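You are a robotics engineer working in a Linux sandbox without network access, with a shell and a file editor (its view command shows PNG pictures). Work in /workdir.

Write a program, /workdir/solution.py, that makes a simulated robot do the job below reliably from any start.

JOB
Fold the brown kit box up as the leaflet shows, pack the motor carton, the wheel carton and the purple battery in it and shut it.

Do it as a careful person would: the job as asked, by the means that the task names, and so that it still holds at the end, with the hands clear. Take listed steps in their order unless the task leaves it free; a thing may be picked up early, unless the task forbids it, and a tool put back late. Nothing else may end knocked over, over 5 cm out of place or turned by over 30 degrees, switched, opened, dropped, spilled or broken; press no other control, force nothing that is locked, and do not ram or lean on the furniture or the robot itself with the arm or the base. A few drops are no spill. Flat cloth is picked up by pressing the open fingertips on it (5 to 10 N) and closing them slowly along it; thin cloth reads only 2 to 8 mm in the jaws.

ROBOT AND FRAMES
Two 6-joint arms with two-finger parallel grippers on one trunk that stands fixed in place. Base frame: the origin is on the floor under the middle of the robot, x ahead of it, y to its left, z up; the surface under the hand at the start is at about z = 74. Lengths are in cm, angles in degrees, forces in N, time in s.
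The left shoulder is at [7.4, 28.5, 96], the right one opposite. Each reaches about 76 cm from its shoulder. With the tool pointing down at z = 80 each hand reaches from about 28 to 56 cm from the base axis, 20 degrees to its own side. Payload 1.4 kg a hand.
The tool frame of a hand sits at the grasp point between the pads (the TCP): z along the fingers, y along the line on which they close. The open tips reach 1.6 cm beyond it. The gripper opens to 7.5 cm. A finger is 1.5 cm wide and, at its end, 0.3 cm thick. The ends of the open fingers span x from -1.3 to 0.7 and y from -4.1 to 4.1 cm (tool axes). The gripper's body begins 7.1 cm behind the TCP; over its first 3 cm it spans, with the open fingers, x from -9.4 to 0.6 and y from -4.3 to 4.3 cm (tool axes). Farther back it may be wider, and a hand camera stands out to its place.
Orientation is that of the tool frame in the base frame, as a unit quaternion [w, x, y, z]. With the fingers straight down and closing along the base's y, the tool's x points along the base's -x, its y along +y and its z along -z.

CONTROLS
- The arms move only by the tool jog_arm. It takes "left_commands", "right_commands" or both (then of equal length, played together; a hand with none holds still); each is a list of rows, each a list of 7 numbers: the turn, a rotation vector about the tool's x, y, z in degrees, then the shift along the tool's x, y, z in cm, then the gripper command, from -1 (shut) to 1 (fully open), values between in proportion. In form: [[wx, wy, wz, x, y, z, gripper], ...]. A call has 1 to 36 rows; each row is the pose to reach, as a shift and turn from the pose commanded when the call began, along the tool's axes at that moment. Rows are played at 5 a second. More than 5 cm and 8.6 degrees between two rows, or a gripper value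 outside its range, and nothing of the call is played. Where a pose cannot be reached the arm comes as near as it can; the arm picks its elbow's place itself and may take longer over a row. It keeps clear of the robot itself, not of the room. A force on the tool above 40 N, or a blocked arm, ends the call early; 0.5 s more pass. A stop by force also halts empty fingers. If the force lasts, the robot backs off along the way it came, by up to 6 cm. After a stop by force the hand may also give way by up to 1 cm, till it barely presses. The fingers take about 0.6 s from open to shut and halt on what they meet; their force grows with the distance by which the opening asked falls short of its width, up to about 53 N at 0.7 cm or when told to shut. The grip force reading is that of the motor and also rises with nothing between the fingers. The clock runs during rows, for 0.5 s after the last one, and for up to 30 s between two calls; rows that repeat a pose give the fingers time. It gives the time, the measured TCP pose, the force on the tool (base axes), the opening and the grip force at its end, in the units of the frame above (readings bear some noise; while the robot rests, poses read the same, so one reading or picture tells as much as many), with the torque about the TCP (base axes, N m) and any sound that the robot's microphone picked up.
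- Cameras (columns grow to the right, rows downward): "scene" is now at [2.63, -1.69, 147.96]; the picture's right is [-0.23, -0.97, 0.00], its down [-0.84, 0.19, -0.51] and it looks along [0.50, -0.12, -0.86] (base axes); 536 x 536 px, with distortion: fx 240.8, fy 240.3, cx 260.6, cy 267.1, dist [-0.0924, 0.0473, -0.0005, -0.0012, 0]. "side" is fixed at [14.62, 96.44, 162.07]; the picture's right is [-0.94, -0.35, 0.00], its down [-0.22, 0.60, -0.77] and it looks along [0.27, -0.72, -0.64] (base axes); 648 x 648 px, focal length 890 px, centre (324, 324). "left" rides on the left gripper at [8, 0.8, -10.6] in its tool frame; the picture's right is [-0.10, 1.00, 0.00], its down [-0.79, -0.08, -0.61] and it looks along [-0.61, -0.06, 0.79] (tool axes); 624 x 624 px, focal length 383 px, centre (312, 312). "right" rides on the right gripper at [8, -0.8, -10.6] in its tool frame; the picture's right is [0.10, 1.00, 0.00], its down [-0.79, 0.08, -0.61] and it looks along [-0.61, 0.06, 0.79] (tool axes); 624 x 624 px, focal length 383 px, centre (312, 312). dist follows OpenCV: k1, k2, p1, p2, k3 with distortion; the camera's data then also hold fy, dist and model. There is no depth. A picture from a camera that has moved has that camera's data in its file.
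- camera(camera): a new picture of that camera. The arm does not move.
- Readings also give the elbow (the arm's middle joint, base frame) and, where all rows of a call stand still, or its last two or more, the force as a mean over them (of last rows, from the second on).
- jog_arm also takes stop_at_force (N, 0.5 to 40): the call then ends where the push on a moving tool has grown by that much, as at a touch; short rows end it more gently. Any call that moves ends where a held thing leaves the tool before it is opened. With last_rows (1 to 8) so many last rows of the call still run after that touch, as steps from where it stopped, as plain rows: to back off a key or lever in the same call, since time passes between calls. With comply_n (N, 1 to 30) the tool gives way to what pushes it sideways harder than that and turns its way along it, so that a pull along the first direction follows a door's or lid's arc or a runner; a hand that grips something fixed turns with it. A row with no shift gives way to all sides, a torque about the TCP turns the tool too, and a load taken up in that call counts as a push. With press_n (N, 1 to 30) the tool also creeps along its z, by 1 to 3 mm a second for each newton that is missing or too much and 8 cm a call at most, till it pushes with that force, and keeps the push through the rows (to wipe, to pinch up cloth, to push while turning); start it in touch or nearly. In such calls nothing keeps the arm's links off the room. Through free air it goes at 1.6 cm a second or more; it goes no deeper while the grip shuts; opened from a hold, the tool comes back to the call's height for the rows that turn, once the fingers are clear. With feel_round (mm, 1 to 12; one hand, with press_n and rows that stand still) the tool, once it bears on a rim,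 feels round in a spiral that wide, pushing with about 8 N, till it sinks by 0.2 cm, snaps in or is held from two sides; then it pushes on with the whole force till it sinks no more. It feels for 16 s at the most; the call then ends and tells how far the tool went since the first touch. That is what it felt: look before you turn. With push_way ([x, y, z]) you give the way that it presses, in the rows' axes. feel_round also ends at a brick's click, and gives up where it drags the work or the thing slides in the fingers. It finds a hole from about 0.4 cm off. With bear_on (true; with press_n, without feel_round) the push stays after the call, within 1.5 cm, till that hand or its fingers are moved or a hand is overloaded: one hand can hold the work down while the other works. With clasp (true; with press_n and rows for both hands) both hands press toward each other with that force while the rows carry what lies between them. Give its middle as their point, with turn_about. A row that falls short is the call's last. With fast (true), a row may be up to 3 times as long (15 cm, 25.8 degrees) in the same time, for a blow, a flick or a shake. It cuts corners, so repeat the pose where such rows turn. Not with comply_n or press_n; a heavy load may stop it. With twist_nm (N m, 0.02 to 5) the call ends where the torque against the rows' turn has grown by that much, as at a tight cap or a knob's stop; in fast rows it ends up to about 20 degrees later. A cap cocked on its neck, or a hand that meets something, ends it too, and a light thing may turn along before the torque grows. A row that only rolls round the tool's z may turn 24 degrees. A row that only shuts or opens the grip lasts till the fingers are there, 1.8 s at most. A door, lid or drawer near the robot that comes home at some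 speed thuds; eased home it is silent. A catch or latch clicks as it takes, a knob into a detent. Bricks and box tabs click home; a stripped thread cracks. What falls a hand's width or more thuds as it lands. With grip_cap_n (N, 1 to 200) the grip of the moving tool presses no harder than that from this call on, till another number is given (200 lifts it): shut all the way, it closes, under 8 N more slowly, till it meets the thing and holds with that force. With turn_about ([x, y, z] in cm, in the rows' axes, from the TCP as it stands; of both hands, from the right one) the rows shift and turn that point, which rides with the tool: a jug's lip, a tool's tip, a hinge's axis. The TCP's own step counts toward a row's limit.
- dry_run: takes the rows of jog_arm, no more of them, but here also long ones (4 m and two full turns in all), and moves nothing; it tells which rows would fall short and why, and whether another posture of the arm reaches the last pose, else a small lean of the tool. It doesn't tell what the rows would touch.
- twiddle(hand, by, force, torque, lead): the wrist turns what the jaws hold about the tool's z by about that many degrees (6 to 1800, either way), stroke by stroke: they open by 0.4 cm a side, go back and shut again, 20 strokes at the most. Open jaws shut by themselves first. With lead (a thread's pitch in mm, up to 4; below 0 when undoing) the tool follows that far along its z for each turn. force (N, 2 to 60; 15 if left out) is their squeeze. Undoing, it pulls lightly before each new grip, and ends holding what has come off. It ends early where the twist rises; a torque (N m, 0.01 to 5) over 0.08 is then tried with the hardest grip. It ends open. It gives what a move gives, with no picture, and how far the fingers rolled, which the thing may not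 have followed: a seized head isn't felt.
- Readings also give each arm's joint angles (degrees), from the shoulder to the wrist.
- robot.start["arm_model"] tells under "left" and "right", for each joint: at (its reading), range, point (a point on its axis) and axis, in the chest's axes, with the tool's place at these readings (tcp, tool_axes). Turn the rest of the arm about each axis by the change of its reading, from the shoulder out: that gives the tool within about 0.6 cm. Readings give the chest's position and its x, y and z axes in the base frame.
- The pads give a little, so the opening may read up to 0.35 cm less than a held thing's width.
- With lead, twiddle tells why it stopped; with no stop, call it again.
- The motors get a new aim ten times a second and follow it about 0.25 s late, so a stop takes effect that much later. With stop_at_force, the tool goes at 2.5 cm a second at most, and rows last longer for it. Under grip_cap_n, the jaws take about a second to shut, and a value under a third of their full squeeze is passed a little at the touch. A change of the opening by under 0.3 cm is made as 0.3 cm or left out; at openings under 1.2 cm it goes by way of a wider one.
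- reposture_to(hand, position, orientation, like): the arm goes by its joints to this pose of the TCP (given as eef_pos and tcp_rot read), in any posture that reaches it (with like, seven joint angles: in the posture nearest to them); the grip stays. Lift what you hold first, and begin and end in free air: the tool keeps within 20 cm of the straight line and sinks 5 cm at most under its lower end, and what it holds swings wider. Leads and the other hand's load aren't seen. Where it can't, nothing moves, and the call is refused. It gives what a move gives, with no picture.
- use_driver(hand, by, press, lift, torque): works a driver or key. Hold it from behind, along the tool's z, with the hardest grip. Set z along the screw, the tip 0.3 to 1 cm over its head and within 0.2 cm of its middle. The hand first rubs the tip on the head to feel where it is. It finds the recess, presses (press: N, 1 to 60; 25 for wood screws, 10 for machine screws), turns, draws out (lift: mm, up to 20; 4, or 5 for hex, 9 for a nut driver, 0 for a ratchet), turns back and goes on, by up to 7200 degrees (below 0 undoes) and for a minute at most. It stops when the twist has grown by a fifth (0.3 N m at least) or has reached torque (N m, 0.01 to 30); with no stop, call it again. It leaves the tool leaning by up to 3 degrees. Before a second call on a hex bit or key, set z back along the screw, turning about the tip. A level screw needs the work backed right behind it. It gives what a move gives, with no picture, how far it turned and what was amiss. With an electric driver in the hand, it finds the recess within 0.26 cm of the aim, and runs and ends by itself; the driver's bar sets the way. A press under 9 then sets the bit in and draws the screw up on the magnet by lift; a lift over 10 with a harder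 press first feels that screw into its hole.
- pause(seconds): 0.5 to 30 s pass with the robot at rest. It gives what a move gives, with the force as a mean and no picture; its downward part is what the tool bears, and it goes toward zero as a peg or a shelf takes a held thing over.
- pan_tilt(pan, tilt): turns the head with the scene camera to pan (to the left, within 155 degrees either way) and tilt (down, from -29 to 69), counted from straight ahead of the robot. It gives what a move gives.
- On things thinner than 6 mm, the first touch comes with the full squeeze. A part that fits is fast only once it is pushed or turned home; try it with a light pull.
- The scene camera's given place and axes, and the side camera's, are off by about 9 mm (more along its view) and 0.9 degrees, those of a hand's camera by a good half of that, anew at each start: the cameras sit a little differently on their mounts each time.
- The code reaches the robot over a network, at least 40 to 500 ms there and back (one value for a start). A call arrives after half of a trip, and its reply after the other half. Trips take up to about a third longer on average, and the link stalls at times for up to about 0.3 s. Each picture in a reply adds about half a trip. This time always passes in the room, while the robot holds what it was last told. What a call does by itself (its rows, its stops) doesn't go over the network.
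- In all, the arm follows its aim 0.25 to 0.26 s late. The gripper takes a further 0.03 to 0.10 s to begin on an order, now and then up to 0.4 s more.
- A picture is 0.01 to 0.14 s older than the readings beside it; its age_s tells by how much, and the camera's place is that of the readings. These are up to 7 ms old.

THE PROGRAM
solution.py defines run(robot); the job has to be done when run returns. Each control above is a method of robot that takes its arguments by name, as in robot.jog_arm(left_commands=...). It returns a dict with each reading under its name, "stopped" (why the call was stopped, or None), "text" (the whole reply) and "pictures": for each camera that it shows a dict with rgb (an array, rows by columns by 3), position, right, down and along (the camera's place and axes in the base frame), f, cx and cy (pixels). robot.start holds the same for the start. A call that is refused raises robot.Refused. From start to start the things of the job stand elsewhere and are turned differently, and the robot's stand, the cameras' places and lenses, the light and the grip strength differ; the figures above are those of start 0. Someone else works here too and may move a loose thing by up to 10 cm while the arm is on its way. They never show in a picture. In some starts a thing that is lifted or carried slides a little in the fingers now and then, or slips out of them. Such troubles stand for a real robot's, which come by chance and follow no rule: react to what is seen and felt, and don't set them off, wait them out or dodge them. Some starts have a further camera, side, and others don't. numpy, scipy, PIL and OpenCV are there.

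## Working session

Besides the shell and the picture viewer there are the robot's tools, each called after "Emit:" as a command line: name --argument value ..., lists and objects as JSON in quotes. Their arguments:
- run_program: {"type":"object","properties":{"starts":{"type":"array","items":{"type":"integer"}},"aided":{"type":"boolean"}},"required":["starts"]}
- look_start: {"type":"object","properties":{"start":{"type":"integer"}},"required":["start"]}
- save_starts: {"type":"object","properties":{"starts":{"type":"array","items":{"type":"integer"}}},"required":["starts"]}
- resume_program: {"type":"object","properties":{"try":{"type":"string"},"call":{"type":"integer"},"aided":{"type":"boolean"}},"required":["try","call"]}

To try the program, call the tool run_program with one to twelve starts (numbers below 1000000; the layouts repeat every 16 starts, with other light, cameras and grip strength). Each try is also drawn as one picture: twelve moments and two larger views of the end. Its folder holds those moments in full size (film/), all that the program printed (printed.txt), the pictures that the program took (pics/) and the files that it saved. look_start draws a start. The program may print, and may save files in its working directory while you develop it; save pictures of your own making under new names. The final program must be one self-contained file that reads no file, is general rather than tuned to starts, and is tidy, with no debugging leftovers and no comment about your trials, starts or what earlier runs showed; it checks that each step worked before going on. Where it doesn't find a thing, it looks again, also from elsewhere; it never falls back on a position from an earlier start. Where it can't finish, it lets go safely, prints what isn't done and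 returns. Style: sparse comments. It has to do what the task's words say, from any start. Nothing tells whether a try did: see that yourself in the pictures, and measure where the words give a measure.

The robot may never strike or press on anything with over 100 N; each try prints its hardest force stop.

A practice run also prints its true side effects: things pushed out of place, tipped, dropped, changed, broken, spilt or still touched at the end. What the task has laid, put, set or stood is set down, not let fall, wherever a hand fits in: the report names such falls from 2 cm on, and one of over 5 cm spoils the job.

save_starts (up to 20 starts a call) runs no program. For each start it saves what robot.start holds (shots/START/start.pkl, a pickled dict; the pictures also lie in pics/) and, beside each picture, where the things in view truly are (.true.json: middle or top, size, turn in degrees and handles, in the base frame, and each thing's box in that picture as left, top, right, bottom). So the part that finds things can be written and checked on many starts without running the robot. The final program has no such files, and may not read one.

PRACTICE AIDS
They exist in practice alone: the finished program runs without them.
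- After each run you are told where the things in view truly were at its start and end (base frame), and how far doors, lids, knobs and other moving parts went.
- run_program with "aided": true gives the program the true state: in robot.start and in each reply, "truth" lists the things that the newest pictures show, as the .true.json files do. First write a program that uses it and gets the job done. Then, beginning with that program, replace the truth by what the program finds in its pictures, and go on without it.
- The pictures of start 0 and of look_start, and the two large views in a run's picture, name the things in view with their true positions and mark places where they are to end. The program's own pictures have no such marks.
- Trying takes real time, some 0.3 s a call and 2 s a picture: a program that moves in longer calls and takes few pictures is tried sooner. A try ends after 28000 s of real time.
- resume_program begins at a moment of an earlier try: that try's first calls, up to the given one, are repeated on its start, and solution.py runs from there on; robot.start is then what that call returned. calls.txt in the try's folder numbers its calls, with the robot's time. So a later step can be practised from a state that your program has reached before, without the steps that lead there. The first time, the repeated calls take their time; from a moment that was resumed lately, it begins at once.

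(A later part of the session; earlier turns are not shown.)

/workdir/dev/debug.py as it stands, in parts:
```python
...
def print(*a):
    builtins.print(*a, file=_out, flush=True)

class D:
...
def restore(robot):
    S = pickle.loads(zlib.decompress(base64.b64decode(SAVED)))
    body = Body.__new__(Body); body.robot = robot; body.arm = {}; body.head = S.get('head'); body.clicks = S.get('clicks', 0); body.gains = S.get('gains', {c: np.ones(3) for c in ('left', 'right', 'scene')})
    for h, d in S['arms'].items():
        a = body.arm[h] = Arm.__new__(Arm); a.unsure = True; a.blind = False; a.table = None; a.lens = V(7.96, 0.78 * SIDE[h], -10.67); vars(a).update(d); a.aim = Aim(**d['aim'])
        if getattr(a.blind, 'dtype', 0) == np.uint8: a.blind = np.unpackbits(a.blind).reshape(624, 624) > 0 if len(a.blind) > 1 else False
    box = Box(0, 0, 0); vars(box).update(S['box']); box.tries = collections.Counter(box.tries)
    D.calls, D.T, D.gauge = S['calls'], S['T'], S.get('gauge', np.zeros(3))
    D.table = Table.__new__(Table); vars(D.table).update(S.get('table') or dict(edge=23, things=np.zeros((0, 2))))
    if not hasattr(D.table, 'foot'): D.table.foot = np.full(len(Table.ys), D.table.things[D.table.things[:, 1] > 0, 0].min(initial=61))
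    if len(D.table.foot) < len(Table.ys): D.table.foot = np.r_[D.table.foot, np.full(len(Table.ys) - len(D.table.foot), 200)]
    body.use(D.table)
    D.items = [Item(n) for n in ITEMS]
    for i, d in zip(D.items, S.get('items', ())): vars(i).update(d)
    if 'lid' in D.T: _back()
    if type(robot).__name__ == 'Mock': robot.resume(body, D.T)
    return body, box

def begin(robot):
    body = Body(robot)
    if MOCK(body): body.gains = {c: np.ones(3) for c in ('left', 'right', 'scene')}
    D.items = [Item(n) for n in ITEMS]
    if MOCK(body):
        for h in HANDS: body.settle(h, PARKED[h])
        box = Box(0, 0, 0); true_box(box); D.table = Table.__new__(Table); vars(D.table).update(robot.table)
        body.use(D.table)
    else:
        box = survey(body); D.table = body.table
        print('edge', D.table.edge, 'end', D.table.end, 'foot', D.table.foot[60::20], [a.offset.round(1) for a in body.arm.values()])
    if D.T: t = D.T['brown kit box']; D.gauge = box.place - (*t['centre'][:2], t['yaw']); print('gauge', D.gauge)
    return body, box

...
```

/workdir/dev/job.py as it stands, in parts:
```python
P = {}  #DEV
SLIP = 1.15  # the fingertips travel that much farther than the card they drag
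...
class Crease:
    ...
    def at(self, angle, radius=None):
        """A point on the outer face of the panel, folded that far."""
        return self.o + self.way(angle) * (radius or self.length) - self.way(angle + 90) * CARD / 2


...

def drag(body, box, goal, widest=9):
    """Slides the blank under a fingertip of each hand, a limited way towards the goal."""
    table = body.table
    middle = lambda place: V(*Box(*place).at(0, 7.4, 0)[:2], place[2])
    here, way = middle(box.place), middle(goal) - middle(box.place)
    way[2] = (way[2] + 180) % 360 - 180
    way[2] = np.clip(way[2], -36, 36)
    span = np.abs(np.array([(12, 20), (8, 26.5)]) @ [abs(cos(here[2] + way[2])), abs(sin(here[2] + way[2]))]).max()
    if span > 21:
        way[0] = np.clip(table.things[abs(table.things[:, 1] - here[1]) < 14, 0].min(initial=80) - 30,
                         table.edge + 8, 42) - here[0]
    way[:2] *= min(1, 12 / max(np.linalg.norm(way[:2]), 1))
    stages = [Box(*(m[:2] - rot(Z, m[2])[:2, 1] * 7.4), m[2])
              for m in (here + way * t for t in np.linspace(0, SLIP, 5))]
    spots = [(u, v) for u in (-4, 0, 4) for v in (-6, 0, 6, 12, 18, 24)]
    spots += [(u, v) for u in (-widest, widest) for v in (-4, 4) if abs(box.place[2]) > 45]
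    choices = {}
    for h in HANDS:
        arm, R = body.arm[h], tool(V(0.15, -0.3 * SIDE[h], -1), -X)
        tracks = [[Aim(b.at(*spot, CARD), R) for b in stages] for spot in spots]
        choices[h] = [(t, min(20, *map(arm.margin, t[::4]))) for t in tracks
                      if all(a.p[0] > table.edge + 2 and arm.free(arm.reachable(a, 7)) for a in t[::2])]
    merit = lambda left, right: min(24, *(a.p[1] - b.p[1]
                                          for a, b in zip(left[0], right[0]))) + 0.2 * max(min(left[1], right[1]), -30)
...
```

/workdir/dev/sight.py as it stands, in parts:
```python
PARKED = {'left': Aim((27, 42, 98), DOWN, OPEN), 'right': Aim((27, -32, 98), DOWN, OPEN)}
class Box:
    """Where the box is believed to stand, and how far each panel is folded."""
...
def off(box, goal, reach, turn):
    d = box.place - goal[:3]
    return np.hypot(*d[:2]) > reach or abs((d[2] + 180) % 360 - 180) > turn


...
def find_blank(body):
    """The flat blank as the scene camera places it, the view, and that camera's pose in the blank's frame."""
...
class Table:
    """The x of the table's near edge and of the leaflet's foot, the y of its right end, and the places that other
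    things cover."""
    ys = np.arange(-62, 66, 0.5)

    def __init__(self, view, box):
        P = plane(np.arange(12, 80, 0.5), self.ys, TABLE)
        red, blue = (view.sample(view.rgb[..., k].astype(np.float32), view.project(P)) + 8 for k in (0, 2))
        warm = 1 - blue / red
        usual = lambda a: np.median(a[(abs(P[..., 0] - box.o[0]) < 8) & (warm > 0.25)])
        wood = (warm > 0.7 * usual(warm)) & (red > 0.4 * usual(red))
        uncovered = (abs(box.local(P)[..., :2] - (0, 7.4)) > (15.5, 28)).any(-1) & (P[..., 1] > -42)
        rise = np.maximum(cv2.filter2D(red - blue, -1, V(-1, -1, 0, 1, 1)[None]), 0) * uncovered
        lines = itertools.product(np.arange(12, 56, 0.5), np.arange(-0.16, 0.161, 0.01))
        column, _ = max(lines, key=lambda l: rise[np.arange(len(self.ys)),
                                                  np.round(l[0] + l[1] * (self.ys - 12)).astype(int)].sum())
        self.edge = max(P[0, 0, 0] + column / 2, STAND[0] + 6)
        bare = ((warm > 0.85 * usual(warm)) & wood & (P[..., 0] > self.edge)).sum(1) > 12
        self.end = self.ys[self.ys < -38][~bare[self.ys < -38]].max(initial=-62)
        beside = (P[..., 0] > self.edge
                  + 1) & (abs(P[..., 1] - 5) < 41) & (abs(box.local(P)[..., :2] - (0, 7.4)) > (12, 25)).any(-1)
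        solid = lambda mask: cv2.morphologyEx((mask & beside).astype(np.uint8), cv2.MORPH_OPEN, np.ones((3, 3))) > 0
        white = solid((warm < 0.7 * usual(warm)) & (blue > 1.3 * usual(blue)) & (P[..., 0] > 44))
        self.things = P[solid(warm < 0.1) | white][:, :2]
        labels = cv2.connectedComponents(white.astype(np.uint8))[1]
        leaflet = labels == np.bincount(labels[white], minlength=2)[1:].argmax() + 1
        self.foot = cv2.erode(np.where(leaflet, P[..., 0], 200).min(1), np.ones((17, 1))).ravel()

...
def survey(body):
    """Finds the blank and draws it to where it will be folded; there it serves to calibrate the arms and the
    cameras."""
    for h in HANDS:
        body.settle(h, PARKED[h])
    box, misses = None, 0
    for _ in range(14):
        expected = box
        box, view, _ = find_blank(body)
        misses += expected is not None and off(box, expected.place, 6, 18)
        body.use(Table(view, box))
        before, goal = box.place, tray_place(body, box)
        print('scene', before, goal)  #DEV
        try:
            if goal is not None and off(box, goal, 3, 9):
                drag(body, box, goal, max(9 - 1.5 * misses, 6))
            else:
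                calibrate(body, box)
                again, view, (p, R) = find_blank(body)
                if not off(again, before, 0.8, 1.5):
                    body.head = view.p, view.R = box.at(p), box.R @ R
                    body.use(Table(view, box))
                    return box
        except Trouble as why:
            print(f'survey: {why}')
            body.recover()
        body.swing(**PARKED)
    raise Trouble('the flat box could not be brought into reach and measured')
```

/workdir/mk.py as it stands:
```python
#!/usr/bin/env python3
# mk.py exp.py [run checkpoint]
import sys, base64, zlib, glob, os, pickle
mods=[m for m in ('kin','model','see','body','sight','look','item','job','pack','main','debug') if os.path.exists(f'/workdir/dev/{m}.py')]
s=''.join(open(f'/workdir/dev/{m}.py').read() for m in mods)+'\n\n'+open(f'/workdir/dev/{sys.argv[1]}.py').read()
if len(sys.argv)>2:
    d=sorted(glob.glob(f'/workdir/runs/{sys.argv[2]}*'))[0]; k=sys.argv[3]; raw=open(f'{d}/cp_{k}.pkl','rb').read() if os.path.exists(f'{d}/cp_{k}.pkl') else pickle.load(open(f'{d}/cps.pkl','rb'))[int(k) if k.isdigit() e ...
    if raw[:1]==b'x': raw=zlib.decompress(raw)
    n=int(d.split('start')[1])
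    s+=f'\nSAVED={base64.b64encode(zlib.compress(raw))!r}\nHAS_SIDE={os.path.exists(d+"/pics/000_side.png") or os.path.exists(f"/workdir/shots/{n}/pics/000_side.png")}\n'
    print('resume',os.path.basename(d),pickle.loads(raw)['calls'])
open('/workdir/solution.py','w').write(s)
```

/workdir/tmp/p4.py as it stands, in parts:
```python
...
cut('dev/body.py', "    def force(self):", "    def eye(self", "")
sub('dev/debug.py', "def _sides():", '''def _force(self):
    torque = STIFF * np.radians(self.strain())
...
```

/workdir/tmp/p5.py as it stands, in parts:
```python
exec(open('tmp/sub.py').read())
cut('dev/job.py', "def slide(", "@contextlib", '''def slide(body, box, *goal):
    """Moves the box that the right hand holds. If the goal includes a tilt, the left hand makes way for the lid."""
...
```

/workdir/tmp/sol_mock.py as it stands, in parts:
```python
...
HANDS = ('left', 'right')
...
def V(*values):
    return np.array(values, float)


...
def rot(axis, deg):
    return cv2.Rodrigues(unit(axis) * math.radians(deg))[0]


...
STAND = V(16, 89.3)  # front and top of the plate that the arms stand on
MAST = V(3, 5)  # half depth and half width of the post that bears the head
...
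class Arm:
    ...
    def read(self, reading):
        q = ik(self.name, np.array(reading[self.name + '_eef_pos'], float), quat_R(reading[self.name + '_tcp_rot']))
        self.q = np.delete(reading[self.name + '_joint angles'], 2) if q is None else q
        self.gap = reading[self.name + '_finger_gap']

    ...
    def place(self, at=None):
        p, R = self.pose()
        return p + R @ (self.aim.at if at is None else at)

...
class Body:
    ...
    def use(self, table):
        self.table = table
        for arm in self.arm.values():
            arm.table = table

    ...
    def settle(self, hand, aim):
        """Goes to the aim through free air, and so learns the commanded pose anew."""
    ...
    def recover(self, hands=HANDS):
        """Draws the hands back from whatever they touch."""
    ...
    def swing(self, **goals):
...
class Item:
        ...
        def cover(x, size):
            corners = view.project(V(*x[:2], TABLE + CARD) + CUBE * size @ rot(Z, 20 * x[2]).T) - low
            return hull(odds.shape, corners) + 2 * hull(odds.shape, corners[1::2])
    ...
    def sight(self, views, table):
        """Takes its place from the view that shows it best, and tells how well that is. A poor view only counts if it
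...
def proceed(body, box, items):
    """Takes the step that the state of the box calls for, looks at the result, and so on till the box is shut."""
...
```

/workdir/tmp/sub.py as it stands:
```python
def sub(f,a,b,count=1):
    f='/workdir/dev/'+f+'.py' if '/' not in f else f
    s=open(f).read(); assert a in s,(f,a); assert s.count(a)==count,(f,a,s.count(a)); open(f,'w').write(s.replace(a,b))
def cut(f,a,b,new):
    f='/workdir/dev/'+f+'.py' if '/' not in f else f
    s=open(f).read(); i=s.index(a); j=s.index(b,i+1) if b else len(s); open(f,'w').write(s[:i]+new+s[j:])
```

```bash
cd /workdir && cat dev/e77.py; for n in 130 131 135; do echo "== $n"; cut -c1-175 runs/162_start$n/out.txt | grep -v "^left\|^right\|^edge" | head -34; done
```

```text
P.update(aided=1, stop=('start far',))
_survey = survey
def survey(body):
    for h in HANDS: body.settle(h, PARKED[h])
    t = D.T['brown kit box']['centre']
    yaw = {47: -165, 40: -95, 49: -140, 38: 178}[int(t[0])]
    goal = V(*(V(43, 10) - rot(Z, yaw)[:2, 1] * 7.4), yaw)
    for _ in range(9):
        box, view, _ = find_blank(body); body.use(Table(view, box))
        print('pre', box.place.round(1), body.table.edge)
        if not off(box, goal, 6, 12): break
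        try: drag(body, box, goal)
        except Trouble as why: print('pre', why); body.recover()
        body.swing(**PARKED)
    print('=== real survey')
    return _survey(body)
def exp(body, box):
    proceed(body, box, D.items)
== 130
pre [48.6 16.9  1.4] 25.0
[5 16s] dragged: box 3.3 1.1 0.2 y8 t0 |  | l -3.4,23.3,0.8 e -0.8,1.0,0.5 F 2,-1,-8 g 0.0/40 | r -4.4,-7.1,0.3 e 1.1,0.5,-0.0 F -2,0,-9 g 0.0/42
pre [ 39.1   8.5 -26.4] 25.0
   !! 10 right hand out of reach, approached as far as the arm can: row 28 (row 28: the arm would meet the robot's body; short by 0.7 cm and 0.0 degrees)
[11 36s] dragged: box 3.5 1.4 0.1 y11 t0 |  | l -4.1,23.4,0.8 e -1.7,1.0,0.5 F 4,-1,-11 g 0.0/46 | r 1.2,5.7,0.3 e 1.3,1.5,-0.0 F -5,0,-14 g 0.0/40
pre [ 29.    4.2 -51.5] 25.25
   !! 18 right hand out of reach, approached as far as the arm can: row 24 (row 24: the arm would meet the robot's body; short by 0.5 cm and 1.0 degrees)
   !! 19 right hand out of reach, approached as far as the arm can: row 1 (row 1: the arm would meet the robot's body; short by 0.6 cm and 1.0 degrees)
[20 56s] dragged: box 5.3 2.4 0.1 y32 t0 |  | l -4.5,9.9,0.7 e -0.8,-2.0,0.4 F 3,2,-13 g 0.0/43 | r 9.6,4.4,0.2 e 1.1,1.6,-0.1 F -5,-3,-17 g 0.0/44
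pre [ 28.5   4.4 -55.7] 25.25
   !! 27 right hand out of reach, approached as far as the arm can: row 23 (row 23: the arm would meet the robot's body; short by 1.3 cm and 4.0 degrees)
[28 75s] dragged: box 5.7 2.8 0.1 y35 t0 |  | l -4.4,9.7,0.7 e -0.7,-2.2,0.4 F 2,2,-13 g 0.0/42 | r 9.8,5.2,0.2 e 1.3,2.4,-0.1 F -3,-5,-9 g 0.0/42
pre [ 28.5   4.4 -56.6] 25.0
   !! 35 right hand out of reach, approached as far as the arm can: row 22 (row 22: the arm would meet the robot's body; short by 0.6 cm and 0.0 degrees)
[36 94s] dragged: box 3.2 1.7 0.1 y28 t0 |  | l -3.8,4.9,0.9 e 0.5,-1.0,0.6 F -1,1,-9 g 0.0/44 | r 8.9,5.5,0.2 e 0.5,2.8,-0.1 F -5,-4,-16 g 0.0/44
pre [ 27.    7.1 -64.6] 25.0
[43 112s] dragged: box 4.7 2.0 0.2 y32 t0 |  | l -4.8,9.5,0.6 e -1.4,-2.6,0.3 F 4,3,-15 g 0.0/45 | r 4.0,12.5,0.2 e -0.5,1.2,-0.1 F 0,-2,-7 g 0.0/45
pre [ 26.8   6.2 -69.5] 25.0
[48 128s] dragged: box 5.3 2.4 0.2 y34 t0 |  | l -4.7,9.4,0.7 e -1.0,-2.6,0.4 F 3,3,-14 g 0.0/40 | r 3.8,12.7,0.2 e -0.6,1.4,-0.1 F 0,-2,-7 g 0.0/45
pre [ 26.7   6.1 -71.4] 25.0
[53 145s] dragged: box 5.6 2.5 0.2 y34 t0 |  | l -4.5,9.5,0.7 e -0.8,-2.4,0.4 F 3,3,-14 g 0.0/42 | r 3.6,12.7,0.2 e -0.6,1.4,-0.1 F 1,-2,-7 g 0.0/42
pre [ 26.7   6.1 -72.9] 25.0
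[58 161s] dragged: box 5.7 2.7 0.2 y35 t0 |  | l -4.3,9.6,0.7 e -0.6,-2.3,0.4 F 3,3,-14 g 0.0/42 | r 3.5,12.6,0.1 e -0.7,1.4,-0.2 F 1,-2,-6 g 0.0/46
=== real survey
scene [ 26.62   5.99 -74.11] [38.5 12.   0. ]
[66 184s] dragged: box 0.3 1.5 0.1 y-2 t0 |  | l -6.0,25.7,0.8 e 0.7,1.1,0.5 F -0,-1,-9 g 0.0/41 | r 9.1,6.7,0.4 e 1.0,0.7,0.1 F -1,-1,-7 g 0.0/45
scene [ 29.32  14.52 -39.31] [38.5 12.   0. ]
[71 202s] dragged: box -3.3 0.6 0.1 y-13 t0 |  | l -3.8,23.9,0.8 e 1.1,0.7,0.5 F -0,-1,-9 g 0.0/42 | r 5.1,0.2,0.4 e -0.2,0.1,0.1 F 0,0,-8 g 0.0/42
scene [ 34.5   12.84 -15.07] [38.5 12.   0. ]
[76 219s] dragged: box -1.1 0.5 0.1 y-5 t0 |  | l -4.1,24.0,0.7 e 0.3,0.3,0.4 F 0,-1,-11 g 0.0/43 | r 4.7,-6.2,0.3 e -0.1,-0.3,0.0 F 0,1,-8 g 0.0/44
scene [37.11 12.28 -5.  ] None
gauge [-0.73  1.73  2.15]
## 106 start far side
peak MB 171 cpu 24
== 131
pre [37.9 10.7  3.9] 22.0
[5 16s] dragged: box 0.8 0.2 0.1 y-12 t0 |  | l 2.5,11.8,0.2 e 0.6,-0.1,-0.1 F -1,-0,-7 g 0.0/40 | r -4.4,-6.3,1.1 e -0.0,0.4,0.8 F 0,-1,-7 g 0.0/38
pre [34.6  5.6 27.9] 22.0
[10 32s] dragged: box -0.8 0.6 0.1 y-27 t0 |  | l 4.6,5.8,0.3 e 0.9,-0.4,0.0 F -2,0,-9 g 0.0/40 | r -5.8,-3.8,0.8 e -2.7,2.7,0.5 F 4,-2,-13 g 0.0/40
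pre [35.4  7.1 37.7] 22.0
[15 49s] dragged: box 0.6 0.1 0.1 y-29 t0 |  | l 4.4,-0.6,0.4 e 0.3,-0.8,0.1 F -1,1,-8 g 0.0/38 | r -5.2,-3.8,0.9 e -1.9,2.7,0.6 F 3,-2,-12 g 0.0/40
pre [36.8  9.3 46.6] 22.0
[20 66s] dragged: box 0.1 -0.2 0.1 y-15 t0 |  | l 9.1,4.4,0.3 e 0.5,-0.4,-0.0 F -1,1,-6 g 0.0/38 | r -9.3,-3.4,1.0 e -0.7,1.5,0.7 F 2,-2,-12 g 0.0/38
pre [36.7  9.7 68.6] 22.0
[25 84s] dragged: box 1.2 -2.2 0.1 y-15 t0 |  | l 9.9,-4.9,0.3 e 0.2,-1.6,-0.0 F -1,2,-6 g 0.0/38 | r -8.1,-4.9,1.2 e 0.2,0.0,0.9 F 1,-1,-10 g 0.0/39
pre [38.3 14.1 90.2] 22.0
[30 103s] dragged: box -2.6 -3.3 0.1 y-33 t0 |  | l 9.2,-4.2,0.3 e -0.4,-1.4,-0.0 F 0,2,-6 g 0.0/40 | r -7.8,4.5,1.1 e 1.3,1.1,0.8 F -1,-2,-10 g 0.0/37
pre [39.6 14.5 94. ] 22.0
[35 121s] dragged: box -3.2 -3.5 0.1 y-35 t0 |  | l 9.2,-4.4,0.2 e -0.6,-1.8,-0.1 F 0,2,-6 g 0.0/40 | r -7.7,4.9,1.1 e 1.2,1.3,0.8 F -1,-2,-10 g 0.0/35
pre [39.6 14.8 95.3] 22.0
[40 140s] dragged: box -3.3 -3.5 0.1 y-35 t0 |  | l 9.2,-4.3,0.2 e -0.6,-1.7,-0.1 F 0,2,-5 g 0.0/40 | r -7.8,4.6,1.1 e 1.1,1.0,0.8 F -1,-2,-10 g 0.0/40
pre [39.7 15.1 96.8] 22.0
[45 158s] dragged: box -3.3 -3.7 0.1 y-35 t0 |  | l 9.0,-4.7,0.3 e -0.8,-2.0,-0.0 F -0,3,-9 g 0.0/40 | r -7.8,4.7,1.1 e 1.1,1.0,0.8 F -1,-3,-11 g 0.0/40
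=== real survey
scene [39.7  15.45 98.76] [38.5 12.   0. ]
[52 179s] dragged: box -0.0 -2.3 0.1 y11 t0 |  | l 9.4,3.9,0.2 e 0.2,0.2,-0.1 F -1,-0,-8 g 0.0/39 | r -8.2,-5.1,1.5 e 1.2,-2.5,1.2 F 1,3,-11 g 0.0/38
scene [37.5  15.38 73.7 ] [38.5 12.   0. ]
[57 198s] dragged: box 0.6 -2.4 0.1 y18 t0 |  | l 8.5,3.5,0.2 e -0.3,0.3,-0.1 F 0,-0,-8 g 0.0/40 | r -2.7,-7.2,1.5 e 2.4,-1.6,1.2 F -0,3,-11 g 0.0/37
scene [35.46 12.72 56.4 ] [38.5 12.   0. ]
[62 217s] dragged: box 1.1 -0.2 0.1 y11 t0 |  | l 5.3,11.8,0.2 e -0.6,0.5,-0.1 F 1,-1,-8 g 0.0/40 | r -5.6,-3.9,1.4 e 1.5,-0.3,1.1 F -0,2,-11 g 0.0/36
scene [41.42 13.38 31.12] [38.5 12.   0. ]
[67 235s] dragged: box 2.2 -0.6 0.1 y12 t0 |  | l 5.4,18.0,0.2 e 0.4,0.6,-0.1 F -0,-1,-7 g 0.0/36 | r -2.8,-5.9,1.4 e 2.2,-0.1,1.1 F -2,2,-12 g 0.0/38
scene [40.01 12.03 12.06] [38.5 12.   0. ]
[72 252s] dragged: box 2.0 -0.3 0.1 y4 t0 |  | l 1.2,24.3,0.3 e 0.7,0.4,-0.0 F -1,-1,-8 g 0.0/37 | r -2.4,-5.7,1.4 e 2.0,0.1,1.1 F -1,2,-12 g 0.0/38
scene [39.93 12.08  4.39] None
gauge [-0.59 -1.03 -1.43]
## 102 start far side
peak MB 171 cpu 30
== 135
pre [ 40.5   6.7 -10.2] 22.0
   !! 5 right hand out of reach, approached as far as the arm can: row 28 (row 28: the arm would meet the robot's body; short by 1.1 cm and 0.0 degrees)
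[6 19s] dragged: box 5.3 3.2 0.1 y19 t0 |  | l -3.8,22.5,0.3 e -0.7,0.1,-0.0 F 1,-0,-6 g 0.0/46 | r 5.6,1.6,0.8 e 3.0,3.8,0.5 F -8,1,-15 g 0.0/46
pre [ 30.9   3.3 -27.8] 22.0
[13 40s] dragged: box 5.4 1.6 0.1 y22 t0 |  | l -3.6,23.2,0.2 e -0.9,-0.3,-0.1 F 2,-0,-9 g 0.0/46 | r 4.6,12.2,0.9 e 0.5,1.4,0.6 F -2,-1,-11 g 0.0/42
pre [ 27.7   2.5 -42.1] 22.0
[18 60s] dragged: box 6.6 3.1 0.1 y33 t0 |  | l -3.6,23.9,0.3 e -0.9,0.1,0.0 F 2,0,-9 g 0.0/46 | r 4.1,13.1,0.9 e 0.1,2.0,0.6 F -2,-2,-10 g 0.0/40
pre [ 27.7   2.4 -45.7] 22.0
[23 79s] dragged: box 7.1 3.4 0.1 y34 t0 |  | l -3.9,23.6,0.3 e -1.1,-0.1,0.0 F 2,0,-9 g 0.0/40 | r 4.1,13.1,0.9 e 0.0,2.1,0.6 F -2,-2,-11 g 0.0/44
pre [ 27.6   2.1 -48. ] 22.0
[28 98s] dragged: box 7.4 3.9 0.1 y35 t0 |  | l -3.8,23.8,0.4 e -1.0,0.1,0.1 F 2,0,-9 g 0.0/46 | r 4.0,13.0,0.9 e 0.1,2.0,0.6 F -2,-2,-10 g 0.0/46
pre [ 27.8   2.  -49.3] 22.0
[33 118s] dragged: box 7.6 4.2 0.2 y35 t0 |  | l -4.5,17.0,0.2 e -1.0,-0.6,-0.1 F 2,1,-10 g 0.0/42 | r 3.9,13.1,0.9 e 0.0,2.2,0.6 F -1,-2,-9 g 0.0/42
pre [ 27.6   1.3 -50.1] 22.0
[38 137s] dragged: box 8.3 4.0 0.1 y36 t0 |  | l -4.6,16.8,0.2 e -1.0,-0.9,-0.1 F 3,1,-12 g 0.0/41 | r 4.0,13.4,0.9 e 0.2,2.5,0.6 F -3,-2,-12 g 0.0/45
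pre [ 27.7   1.2 -50.2] 22.0
[43 156s] dragged: box 8.4 4.0 0.2 y36 t0 |  | l -4.4,16.8,0.3 e -0.8,-0.8,-0.0 F 2,1,-10 g 0.0/46 | r 4.0,13.6,0.9 e 0.2,2.7,0.6 F -2,-3,-10 g 0.0/41
pre [ 27.7   1.1 -50.5] 22.0
[48 175s] dragged: box 8.6 4.1 0.2 y37 t0 |  | l -4.4,16.7,0.3 e -0.8,-0.9,-0.0 F 2,1,-10 g 0.0/46 | r 3.9,13.5,0.9 e 0.1,2.6,0.6 F -2,-3,-10 g 0.0/44
=== real survey
scene [ 27.62   1.04 -50.56] [38.5 12.   0. ]
[56 200s] dragged: box -0.2 -0.1 0.1 y-2 t0 |  | l -5.3,25.2,0.3 e 0.1,0.1,-0.0 F -0,-0,-7 g 0.0/46 | r 11.3,-1.6,0.9 e 1.1,-0.1,0.6 F -1,2,-10 g 0.0/46
scene [ 35.89   9.53 -17.22] [38.5 12.   0. ]
[61 218s] dragged: box -1.0 0.3 0.1 y-4 t0 |  | l -4.2,24.5,0.3 e 0.5,0.3,-0.0 F -0,-0,-7 g 0.0/42 | r 0.3,-5.6,0.9 e -0.4,0.1,0.6 F 1,1,-9 g 0.0/43
scene [37.77 11.99 -4.18] None
gauge [-0.06 -0.01  0.42]
## 91 start far side
peak MB 171 cpu 27
```

```bash
cd /workdir && sed -n 1,62p dev/model.py && sed -n 1,100p dev/sight.py
```

```text
# The kit box in its own frame: u across, v towards the lid, w up, from the middle of the floor's underside.
CARD = 0.3


def _panels():
    both = lambda half: half + [(-u, v) for u, v in half[::-1]]
    P = {
        'floor': (None, None, both([(9.15, -8.65), (9.15, 8.62)])),
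        'front wall': ('floor', (0, -8.65, 0, -1), both([(9.22, -13.45), (9.22, -8.65)])),
        'wall top': ('front wall', (0, -13.45, 0, -1), both([(8.85, -14.15), (8.85, -13.45)])),
        'inner wall': ('wall top', (0, -14.15, 0, -1),
                       both([(3.2, -18.6), (3.4, -19.0), (6.6, -19.0), (6.8, -18.6), (8.6, -18.6), (8.8, -14.15)])),
        'back wall': ('floor', (0, 8.62, 0, 1), both([(9.15, 8.62), (9.15, 13.5)])),
        'lid': ('back wall', (0, 13.5, 0, 1), both([(8.7, 13.5), (8.7, 29.75)])),
        'lid flap': ('lid', (0, 29.75, 0, 1), both([(8.2, 29.75), (7.0, 33.7)])),
    }
    for name, s in (('left', -1), ('right', 1)):
        m = lambda pts: [(s * u, v) for u, v in pts][::s]
        P[name + ' side'] = ('floor', (s * 9.15, 0, s, 0),
                             m([(9.15, -8.3), (13.95, -8.3), (13.95, 8.33), (9.15, 8.33)]))
        P[name + ' front ear'] = (name + ' side', (0, -8.3, 0, -1),
                                  m([(9.4, -14.2), (12.7, -14.2), (13.7, -12.3), (13.7, -8.3), (9.4, -8.3)]))
        P[name + ' back ear'] = (name + ' side', (0, 8.33, 0, 1),
                                 m([(9.4, 8.33), (13.7, 8.33), (13.7, 12.0), (12.7, 13.8), (9.4, 13.8)]))
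        P[name + ' lid wing'] = ('lid', (s * 8.7, 0, s, 0),
                                 m([(8.7, 14.1), (9.8, 14.5), (11.4, 16.15), (12.65, 18.4), (12.65, 27.5), (8.7, 29)]))
    return {n: (p, h, np.array(q, float)) for n, (p, h, q) in P.items()}


PANELS = _panels()
NAMES = list(PANELS)
SLOTS = [np.array([(s * 3.15, -8.25), (s * 3.15, -7.72), (s * 6.85, -7.72), (s * 6.85, -8.25)][::s]) for s in (-1, 1)]


def frames(angles):
    """For each panel the turn and shift that take it from the flat blank to its place. Angles may be arrays."""
    F = {'floor': (np.eye(3), np.zeros(3))}
    for n, (parent, hinge, _) in PANELS.items():
        if parent:
            R, t = F[parent]
            u, v, du, dv = hinge
            at, K = V(u, v, CARD / 2), np.array([[0, 0, -du], [0, 0, -dv], [du, dv, 0]])
            a = np.radians(angles.get(n, 0.0))[..., None, None]
            H = np.eye(3) + np.sin(a) * K + (1 - np.cos(a)) * (K @ K)
            F[n] = R @ H, t + (R @ (at - H @ at)[..., None])[..., 0]
    return F


def _sites(step=1.3):
    """Short pieces of the cut edges and creases: panel, middle, half length as a vector, and the child for a crease."""
    out = []
    for k, (n, (parent, hinge, poly)) in enumerate(PANELS.items()):
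        for ring in [poly] + (SLOTS if n == 'floor' else []):
            for a, b in zip(ring, np.roll(ring, -1, 0)):
                length = np.linalg.norm(b - a)
                count = max(1, round(length / step))
                for i in range(count if length > 0.8 else 0):
                    mid = a + (b - a) * (i + 0.5) / count
                    on = [c for c, (p, h, _) in PANELS.items()
                          if n in (c, p) and h and abs((mid - h[:2]) @ h[2:]) < 0.01]
                    if n not in on:


PARKED = {'left': Aim((27, 42, 98), DOWN, OPEN), 'right': Aim((27, -32, 98), DOWN, OPEN)}


class Box:
    """Where the box is believed to stand, and how far each panel is folded."""
    def __init__(self, *place):
        self.angles, self.tries, self.shoves = {n: 0.0 for n in NAMES[1:]}, collections.Counter(), 0
        self.move(*place)

    def move(self, x, y, yaw, tilt=0.0):
        """The tilt is about the front wall's foot."""
        self.place, self.tilt, self.R = V(x, y, yaw), tilt, rot(Z, yaw) @ rot(X, tilt)
        self.o = V(x, y, TABLE) + (self.R - rot(Z, yaw)) @ V(0, 8.8, 0)

    def moved(self, *place):
        other = Box(*place)
        other.angles, other.tries, other.shoves = dict(self.angles), self.tries, self.shoves
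        return other

    def way_to(self, goal):
        here = V(*self.place, self.tilt)
        return [self.moved(*(here + (V(*goal, 0)[:4] - here) * t)) for t in np.linspace(0, 1, 6)[1:]]

    def folded(self, angles):
        other = self.moved(*self.place, self.tilt)
        other.angles.update(angles)
        return other

    def outline(self):
        return placed(self.angles)[2] @ self.R.T + self.o

    def at(self, *uvw):
        return self.o + self.R @ np.ravel(uvw)

    def local(self, p):
        return (p - self.o) @ self.R

    def aim(self, p, R, gap=0.0, F=(0, 0, 0), at=TIP):
        return Aim(self.at(p), self.R @ R, gap, self.R @ F, at)


def off(box, goal, reach, turn):
    d = box.place - goal[:3]
    return np.hypot(*d[:2]) > reach or abs((d[2] + 180) % 360 - 180) > turn


def fit_blank(view, guesses, spread, sigmas, least=0.85):
    """The camera's pose over the flat blank: score, pose, and the information on shifts and turns about a point ahead
    of it."""
    best = None
    ahead = view.R[:, 2] * 15
    for x, y, yaw in guesses:
        B = rot(Z, yaw)
        pivot, arm, R = B.T @ (view.p + ahead - (x, y, TABLE)), -B.T @ ahead, B.T @ view.R
        state = lambda d: ([(pivot + d[:3] + turned(d[3:]) @ arm, turned(d[3:]) @ R)], {})
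        d, info, (score,) = refine([view], state, np.zeros(6), spread, sigmas)
        if best is None or score.sum() > best[0].sum():
            best = score, state(d)[0][0], info
    return best if len(best[0]) > 50 and best[0].mean() > least else None


def find_blank(body):
    """The flat blank as the scene camera places it, the view, and that camera's pose in the blank's frame."""
    for pan, tilt, least in (None, None, 0.85), (10, 55, 0.8), (25, 62, 0.8), (-10, 62, 0.75), (10, 62, 0.55):
        if pan is not None:
            body.call('pan_tilt', pan=pan, tilt=tilt)
        view = body.view('scene')
        guesses = search(view, V(42, 8, TABLE), 26, np.arange(-180, 180, 2), 3)
        fit = fit_blank(view, guesses, V(3, 3, 1, 0.7, 0.7, 3), (2, 1.5, 1, 1), least)
        if fit:
            p, R = fit[1]
            yaw = rotvec(view.R @ R.T)[2]
            aside = rot(Z, yaw) @ (p - R[:, 2] * p[2] / R[2, 2])
            return Box(*(view.ground(view.K[:2, 2], TABLE) - aside)[:2], yaw), view, fit[1]
    raise Trouble('the flat box was not found')


def fingertips(arm, views):
    """The ends of the open fingers in the picture and on the tool. The hand is dark in every view, and is masked from
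    now on."""
    red = np.max([cv2.GaussianBlur(v.rgb[..., 0].astype(np.float32), (0, 0), 0.5) for v in views], 0)
    arm.blind = cv2.dilate((red < 0.58 * np.median(red[:len(red) // 3])).astype(np.uint8), np.ones((11, 11))) > 0
    ends, found = np.array([(0.5, s * (OPEN / 2 + 0.15), 1.55) for s in (-1, 1)]), []
    for corner in views[0].project(ends, views[0].eye).astype(int) - 40:
        w = cv2.resize(red[corner[1]:corner[1] + 90, corner[0]:corner[0] + 80],
                       None, fx=4, fy=4, interpolation=cv2.INTER_CUBIC)
        dark = w < (np.percentile(w[200:], 5) + np.median(w[:200])) / 2
        labels = cv2.connectedComponents(cv2.morphologyEx(dark.astype(np.uint8), cv2.MORPH_OPEN, np.ones((9, 9))))[1]
        ys, xs = np.nonzero(labels == np.bincount(labels[-1], minlength=2)[1:].argmax() + 1)
        if not len(ys):
            raise Trouble('a fingertip does not show in its camera')
        found.append(corner + V(xs[ys < ys.min() + 16].mean() + 0.5, ys.min()) / 4 - 0.5)
    return np.array(found), ends


def survey_poses(arm, box, count):
    """Poses over the blank that differ widely in their joints, the first looking straight down."""
    poses = []
```

```bash
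cd /workdir && cat > tmp/ed.py <<'E'
exec(open('tmp/sub.py').read())
cut('dev/job.py','def drag(body, box, goal, widest=9):','    spots = [(u, v) for u in (-4, 0, 4)','''def stretch(table, box, goal):
    """The blank's next stages on its way to the goal. A large turn is made where there is most room for it."""
    middle = lambda place: V(*Box(*place).at(0, 7.4, 0)[:2], place[2])
    here, way = middle(box.place), middle(goal) - middle(box.place)
    way[2] = (way[2] + 180) % 360 - 180
    large = abs(way[2]) > 45
    if large:
        posts, home = np.vstack([table.things, MAST]), middle(goal)[:2]
        room = lambda p: np.linalg.norm(posts - p, axis=1).min(initial=29) - 0.1 * np.linalg.norm(p - home)
        way[:2] = max((V(x, y) for x in np.arange(table.brink + 6, 45) for y in range(14, 26)), key=room) - here[:2]
    way[:2] *= min(1, 12 / max(np.linalg.norm(way[:2]), 1))
    gap = lambda b: min(table.gap(b.place, (-13, -14), (13, 28)), table.gap(b.place, (-8.6, -19), (8.6, 33.5)))
    for most in 36, 22, 10:
        way[2] = np.clip(way[2], -most, most)
        stages = [Box(*(m[:2] - rot(Z, m[2])[:2, 1] * 7.4), m[2])
                  for m in (here + way * t for t in np.linspace(0, SLIP, 5))]
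        if not large or np.linalg.norm(way[:2]) < 2 or min(map(gap, stages)) > min(gap(box) - 0.5, 0):
            break
    return stages


def drag(body, box, goal, widest=9):
    """Slides the blank under a fingertip of each hand, a limited way towards the goal."""
    table, stages = body.table, stretch(body.table, box, goal)
''')
sub('dev/job.py','for v in (-4, 4) if abs','for v in (-4, 4, 19) if abs')
sub('dev/sight.py','''        self.edge = max(P[0, 0, 0] + column / 2, STAND[0] + 6)
''','''        self.brink = P[0, 0, 0] + column / 2
        self.edge = max(self.brink, STAND[0] + 6)
''')
sub('dev/sight.py','''    """The x of the table's near edge and of the leaflet's foot, the y of its right end, and the places that other
    things cover."""''','''    """The x of the table's brink, of the near edge of what the hands can use and of the leaflet's foot, the y of the
    table's right end, and the places that other things cover."""''')
sub('dev/sight.py','for _ in range(14):','for _ in range(16):')
sub('dev/debug.py',"    if not hasattr(D.table, 'foot')","    vars(D.table).setdefault('brink', D.table.edge)\n    if not hasattr(D.table, 'foot')")
sub('dev/debug.py',"vars(D.table).update(robot.table)","vars(D.table).update(robot.table); D.table.brink = D.table.edge")
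E
python3 tmp/ed.py; grep -n "def stretch" -A32 dev/job.py | tail -12; grep -n "\bstretch\b" dev/{kin,model,see,body,sight,look,item,job,pack,main}.py
cat > dev/e77.py <<'E'
P.update(aided=1, stop=('start far',))
_survey = survey
def survey(body):
    for h in HANDS: body.settle(h, PARKED[h])
    t = D.T['brown kit box']['centre']
    for yaw in {(49, 17): (100, 190), (40, 6): (100, 200), (38, 10): (100, 170), (35, 12): (100, 180), (34, 9): (100, 160), (34, 10): (100, 160), (38, 7): (-100, -175), (38, 5): (100, 160)}.get((int(t[0]), int(t[1])), (100, 170)):
        goal = V(*(V(38, 18) - rot(Z, yaw)[:2, 1] * 7.4), yaw)
        for _ in range(7):
            box, view, _ = find_blank(body); body.use(Table(view, box))
            print('pre', box.place.round(1), 'middle', box.at(0, 7.4, 0)[:2].round(1), body.table.brink, body.table.foot[124:200].min(), 'tray', D.T['blue parts tray']['centre'][:2])
            if not off(box, goal, 99, 50 if abs(yaw) == 100 else 15): break
            try: drag(body, box, goal)
            except Trouble as why: print('pre', why); body.recover()
            body.swing(**PARKED)
    print('=== real survey')
    return _survey(body)
def exp(body, box):
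    proceed(body, box, D.items)
E
./mk.py e77
```

```text
53-def drag(body, box, goal, widest=9):
54-    """Slides the blank under a fingertip of each hand, a limited way towards the goal."""
55-    table, stages = body.table, stretch(body.table, box, goal)
56-    spots = [(u, v) for u in (-4, 0, 4) for v in (-6, 0, 6, 12, 18, 24)]
57-    spots += [(u, v) for u in (-widest, widest) for v in (-4, 4, 19) if abs(box.place[2]) > 45]
58-    choices = {}
59-    for h in HANDS:
60-        arm, R = body.arm[h], tool(V(0.15, -0.3 * SIDE[h], -1), -X)
61-        tracks = [[Aim(b.at(*spot, CARD), R) for b in stages] for spot in spots]
62-        choices[h] = [(t, min(20, *map(arm.margin, t[::4]))) for t in tracks
63-                      if all(a.p[0] > table.edge + 2 and arm.free(arm.reachable(a, 7)) for a in t[::2])]
64-    merit = lambda left, right: min(24, *(a.p[1] - b.p[1]
dev/job.py:32:def stretch(table, box, goal):
dev/job.py:55:    table, stages = body.table, stretch(body.table, box, goal)
```

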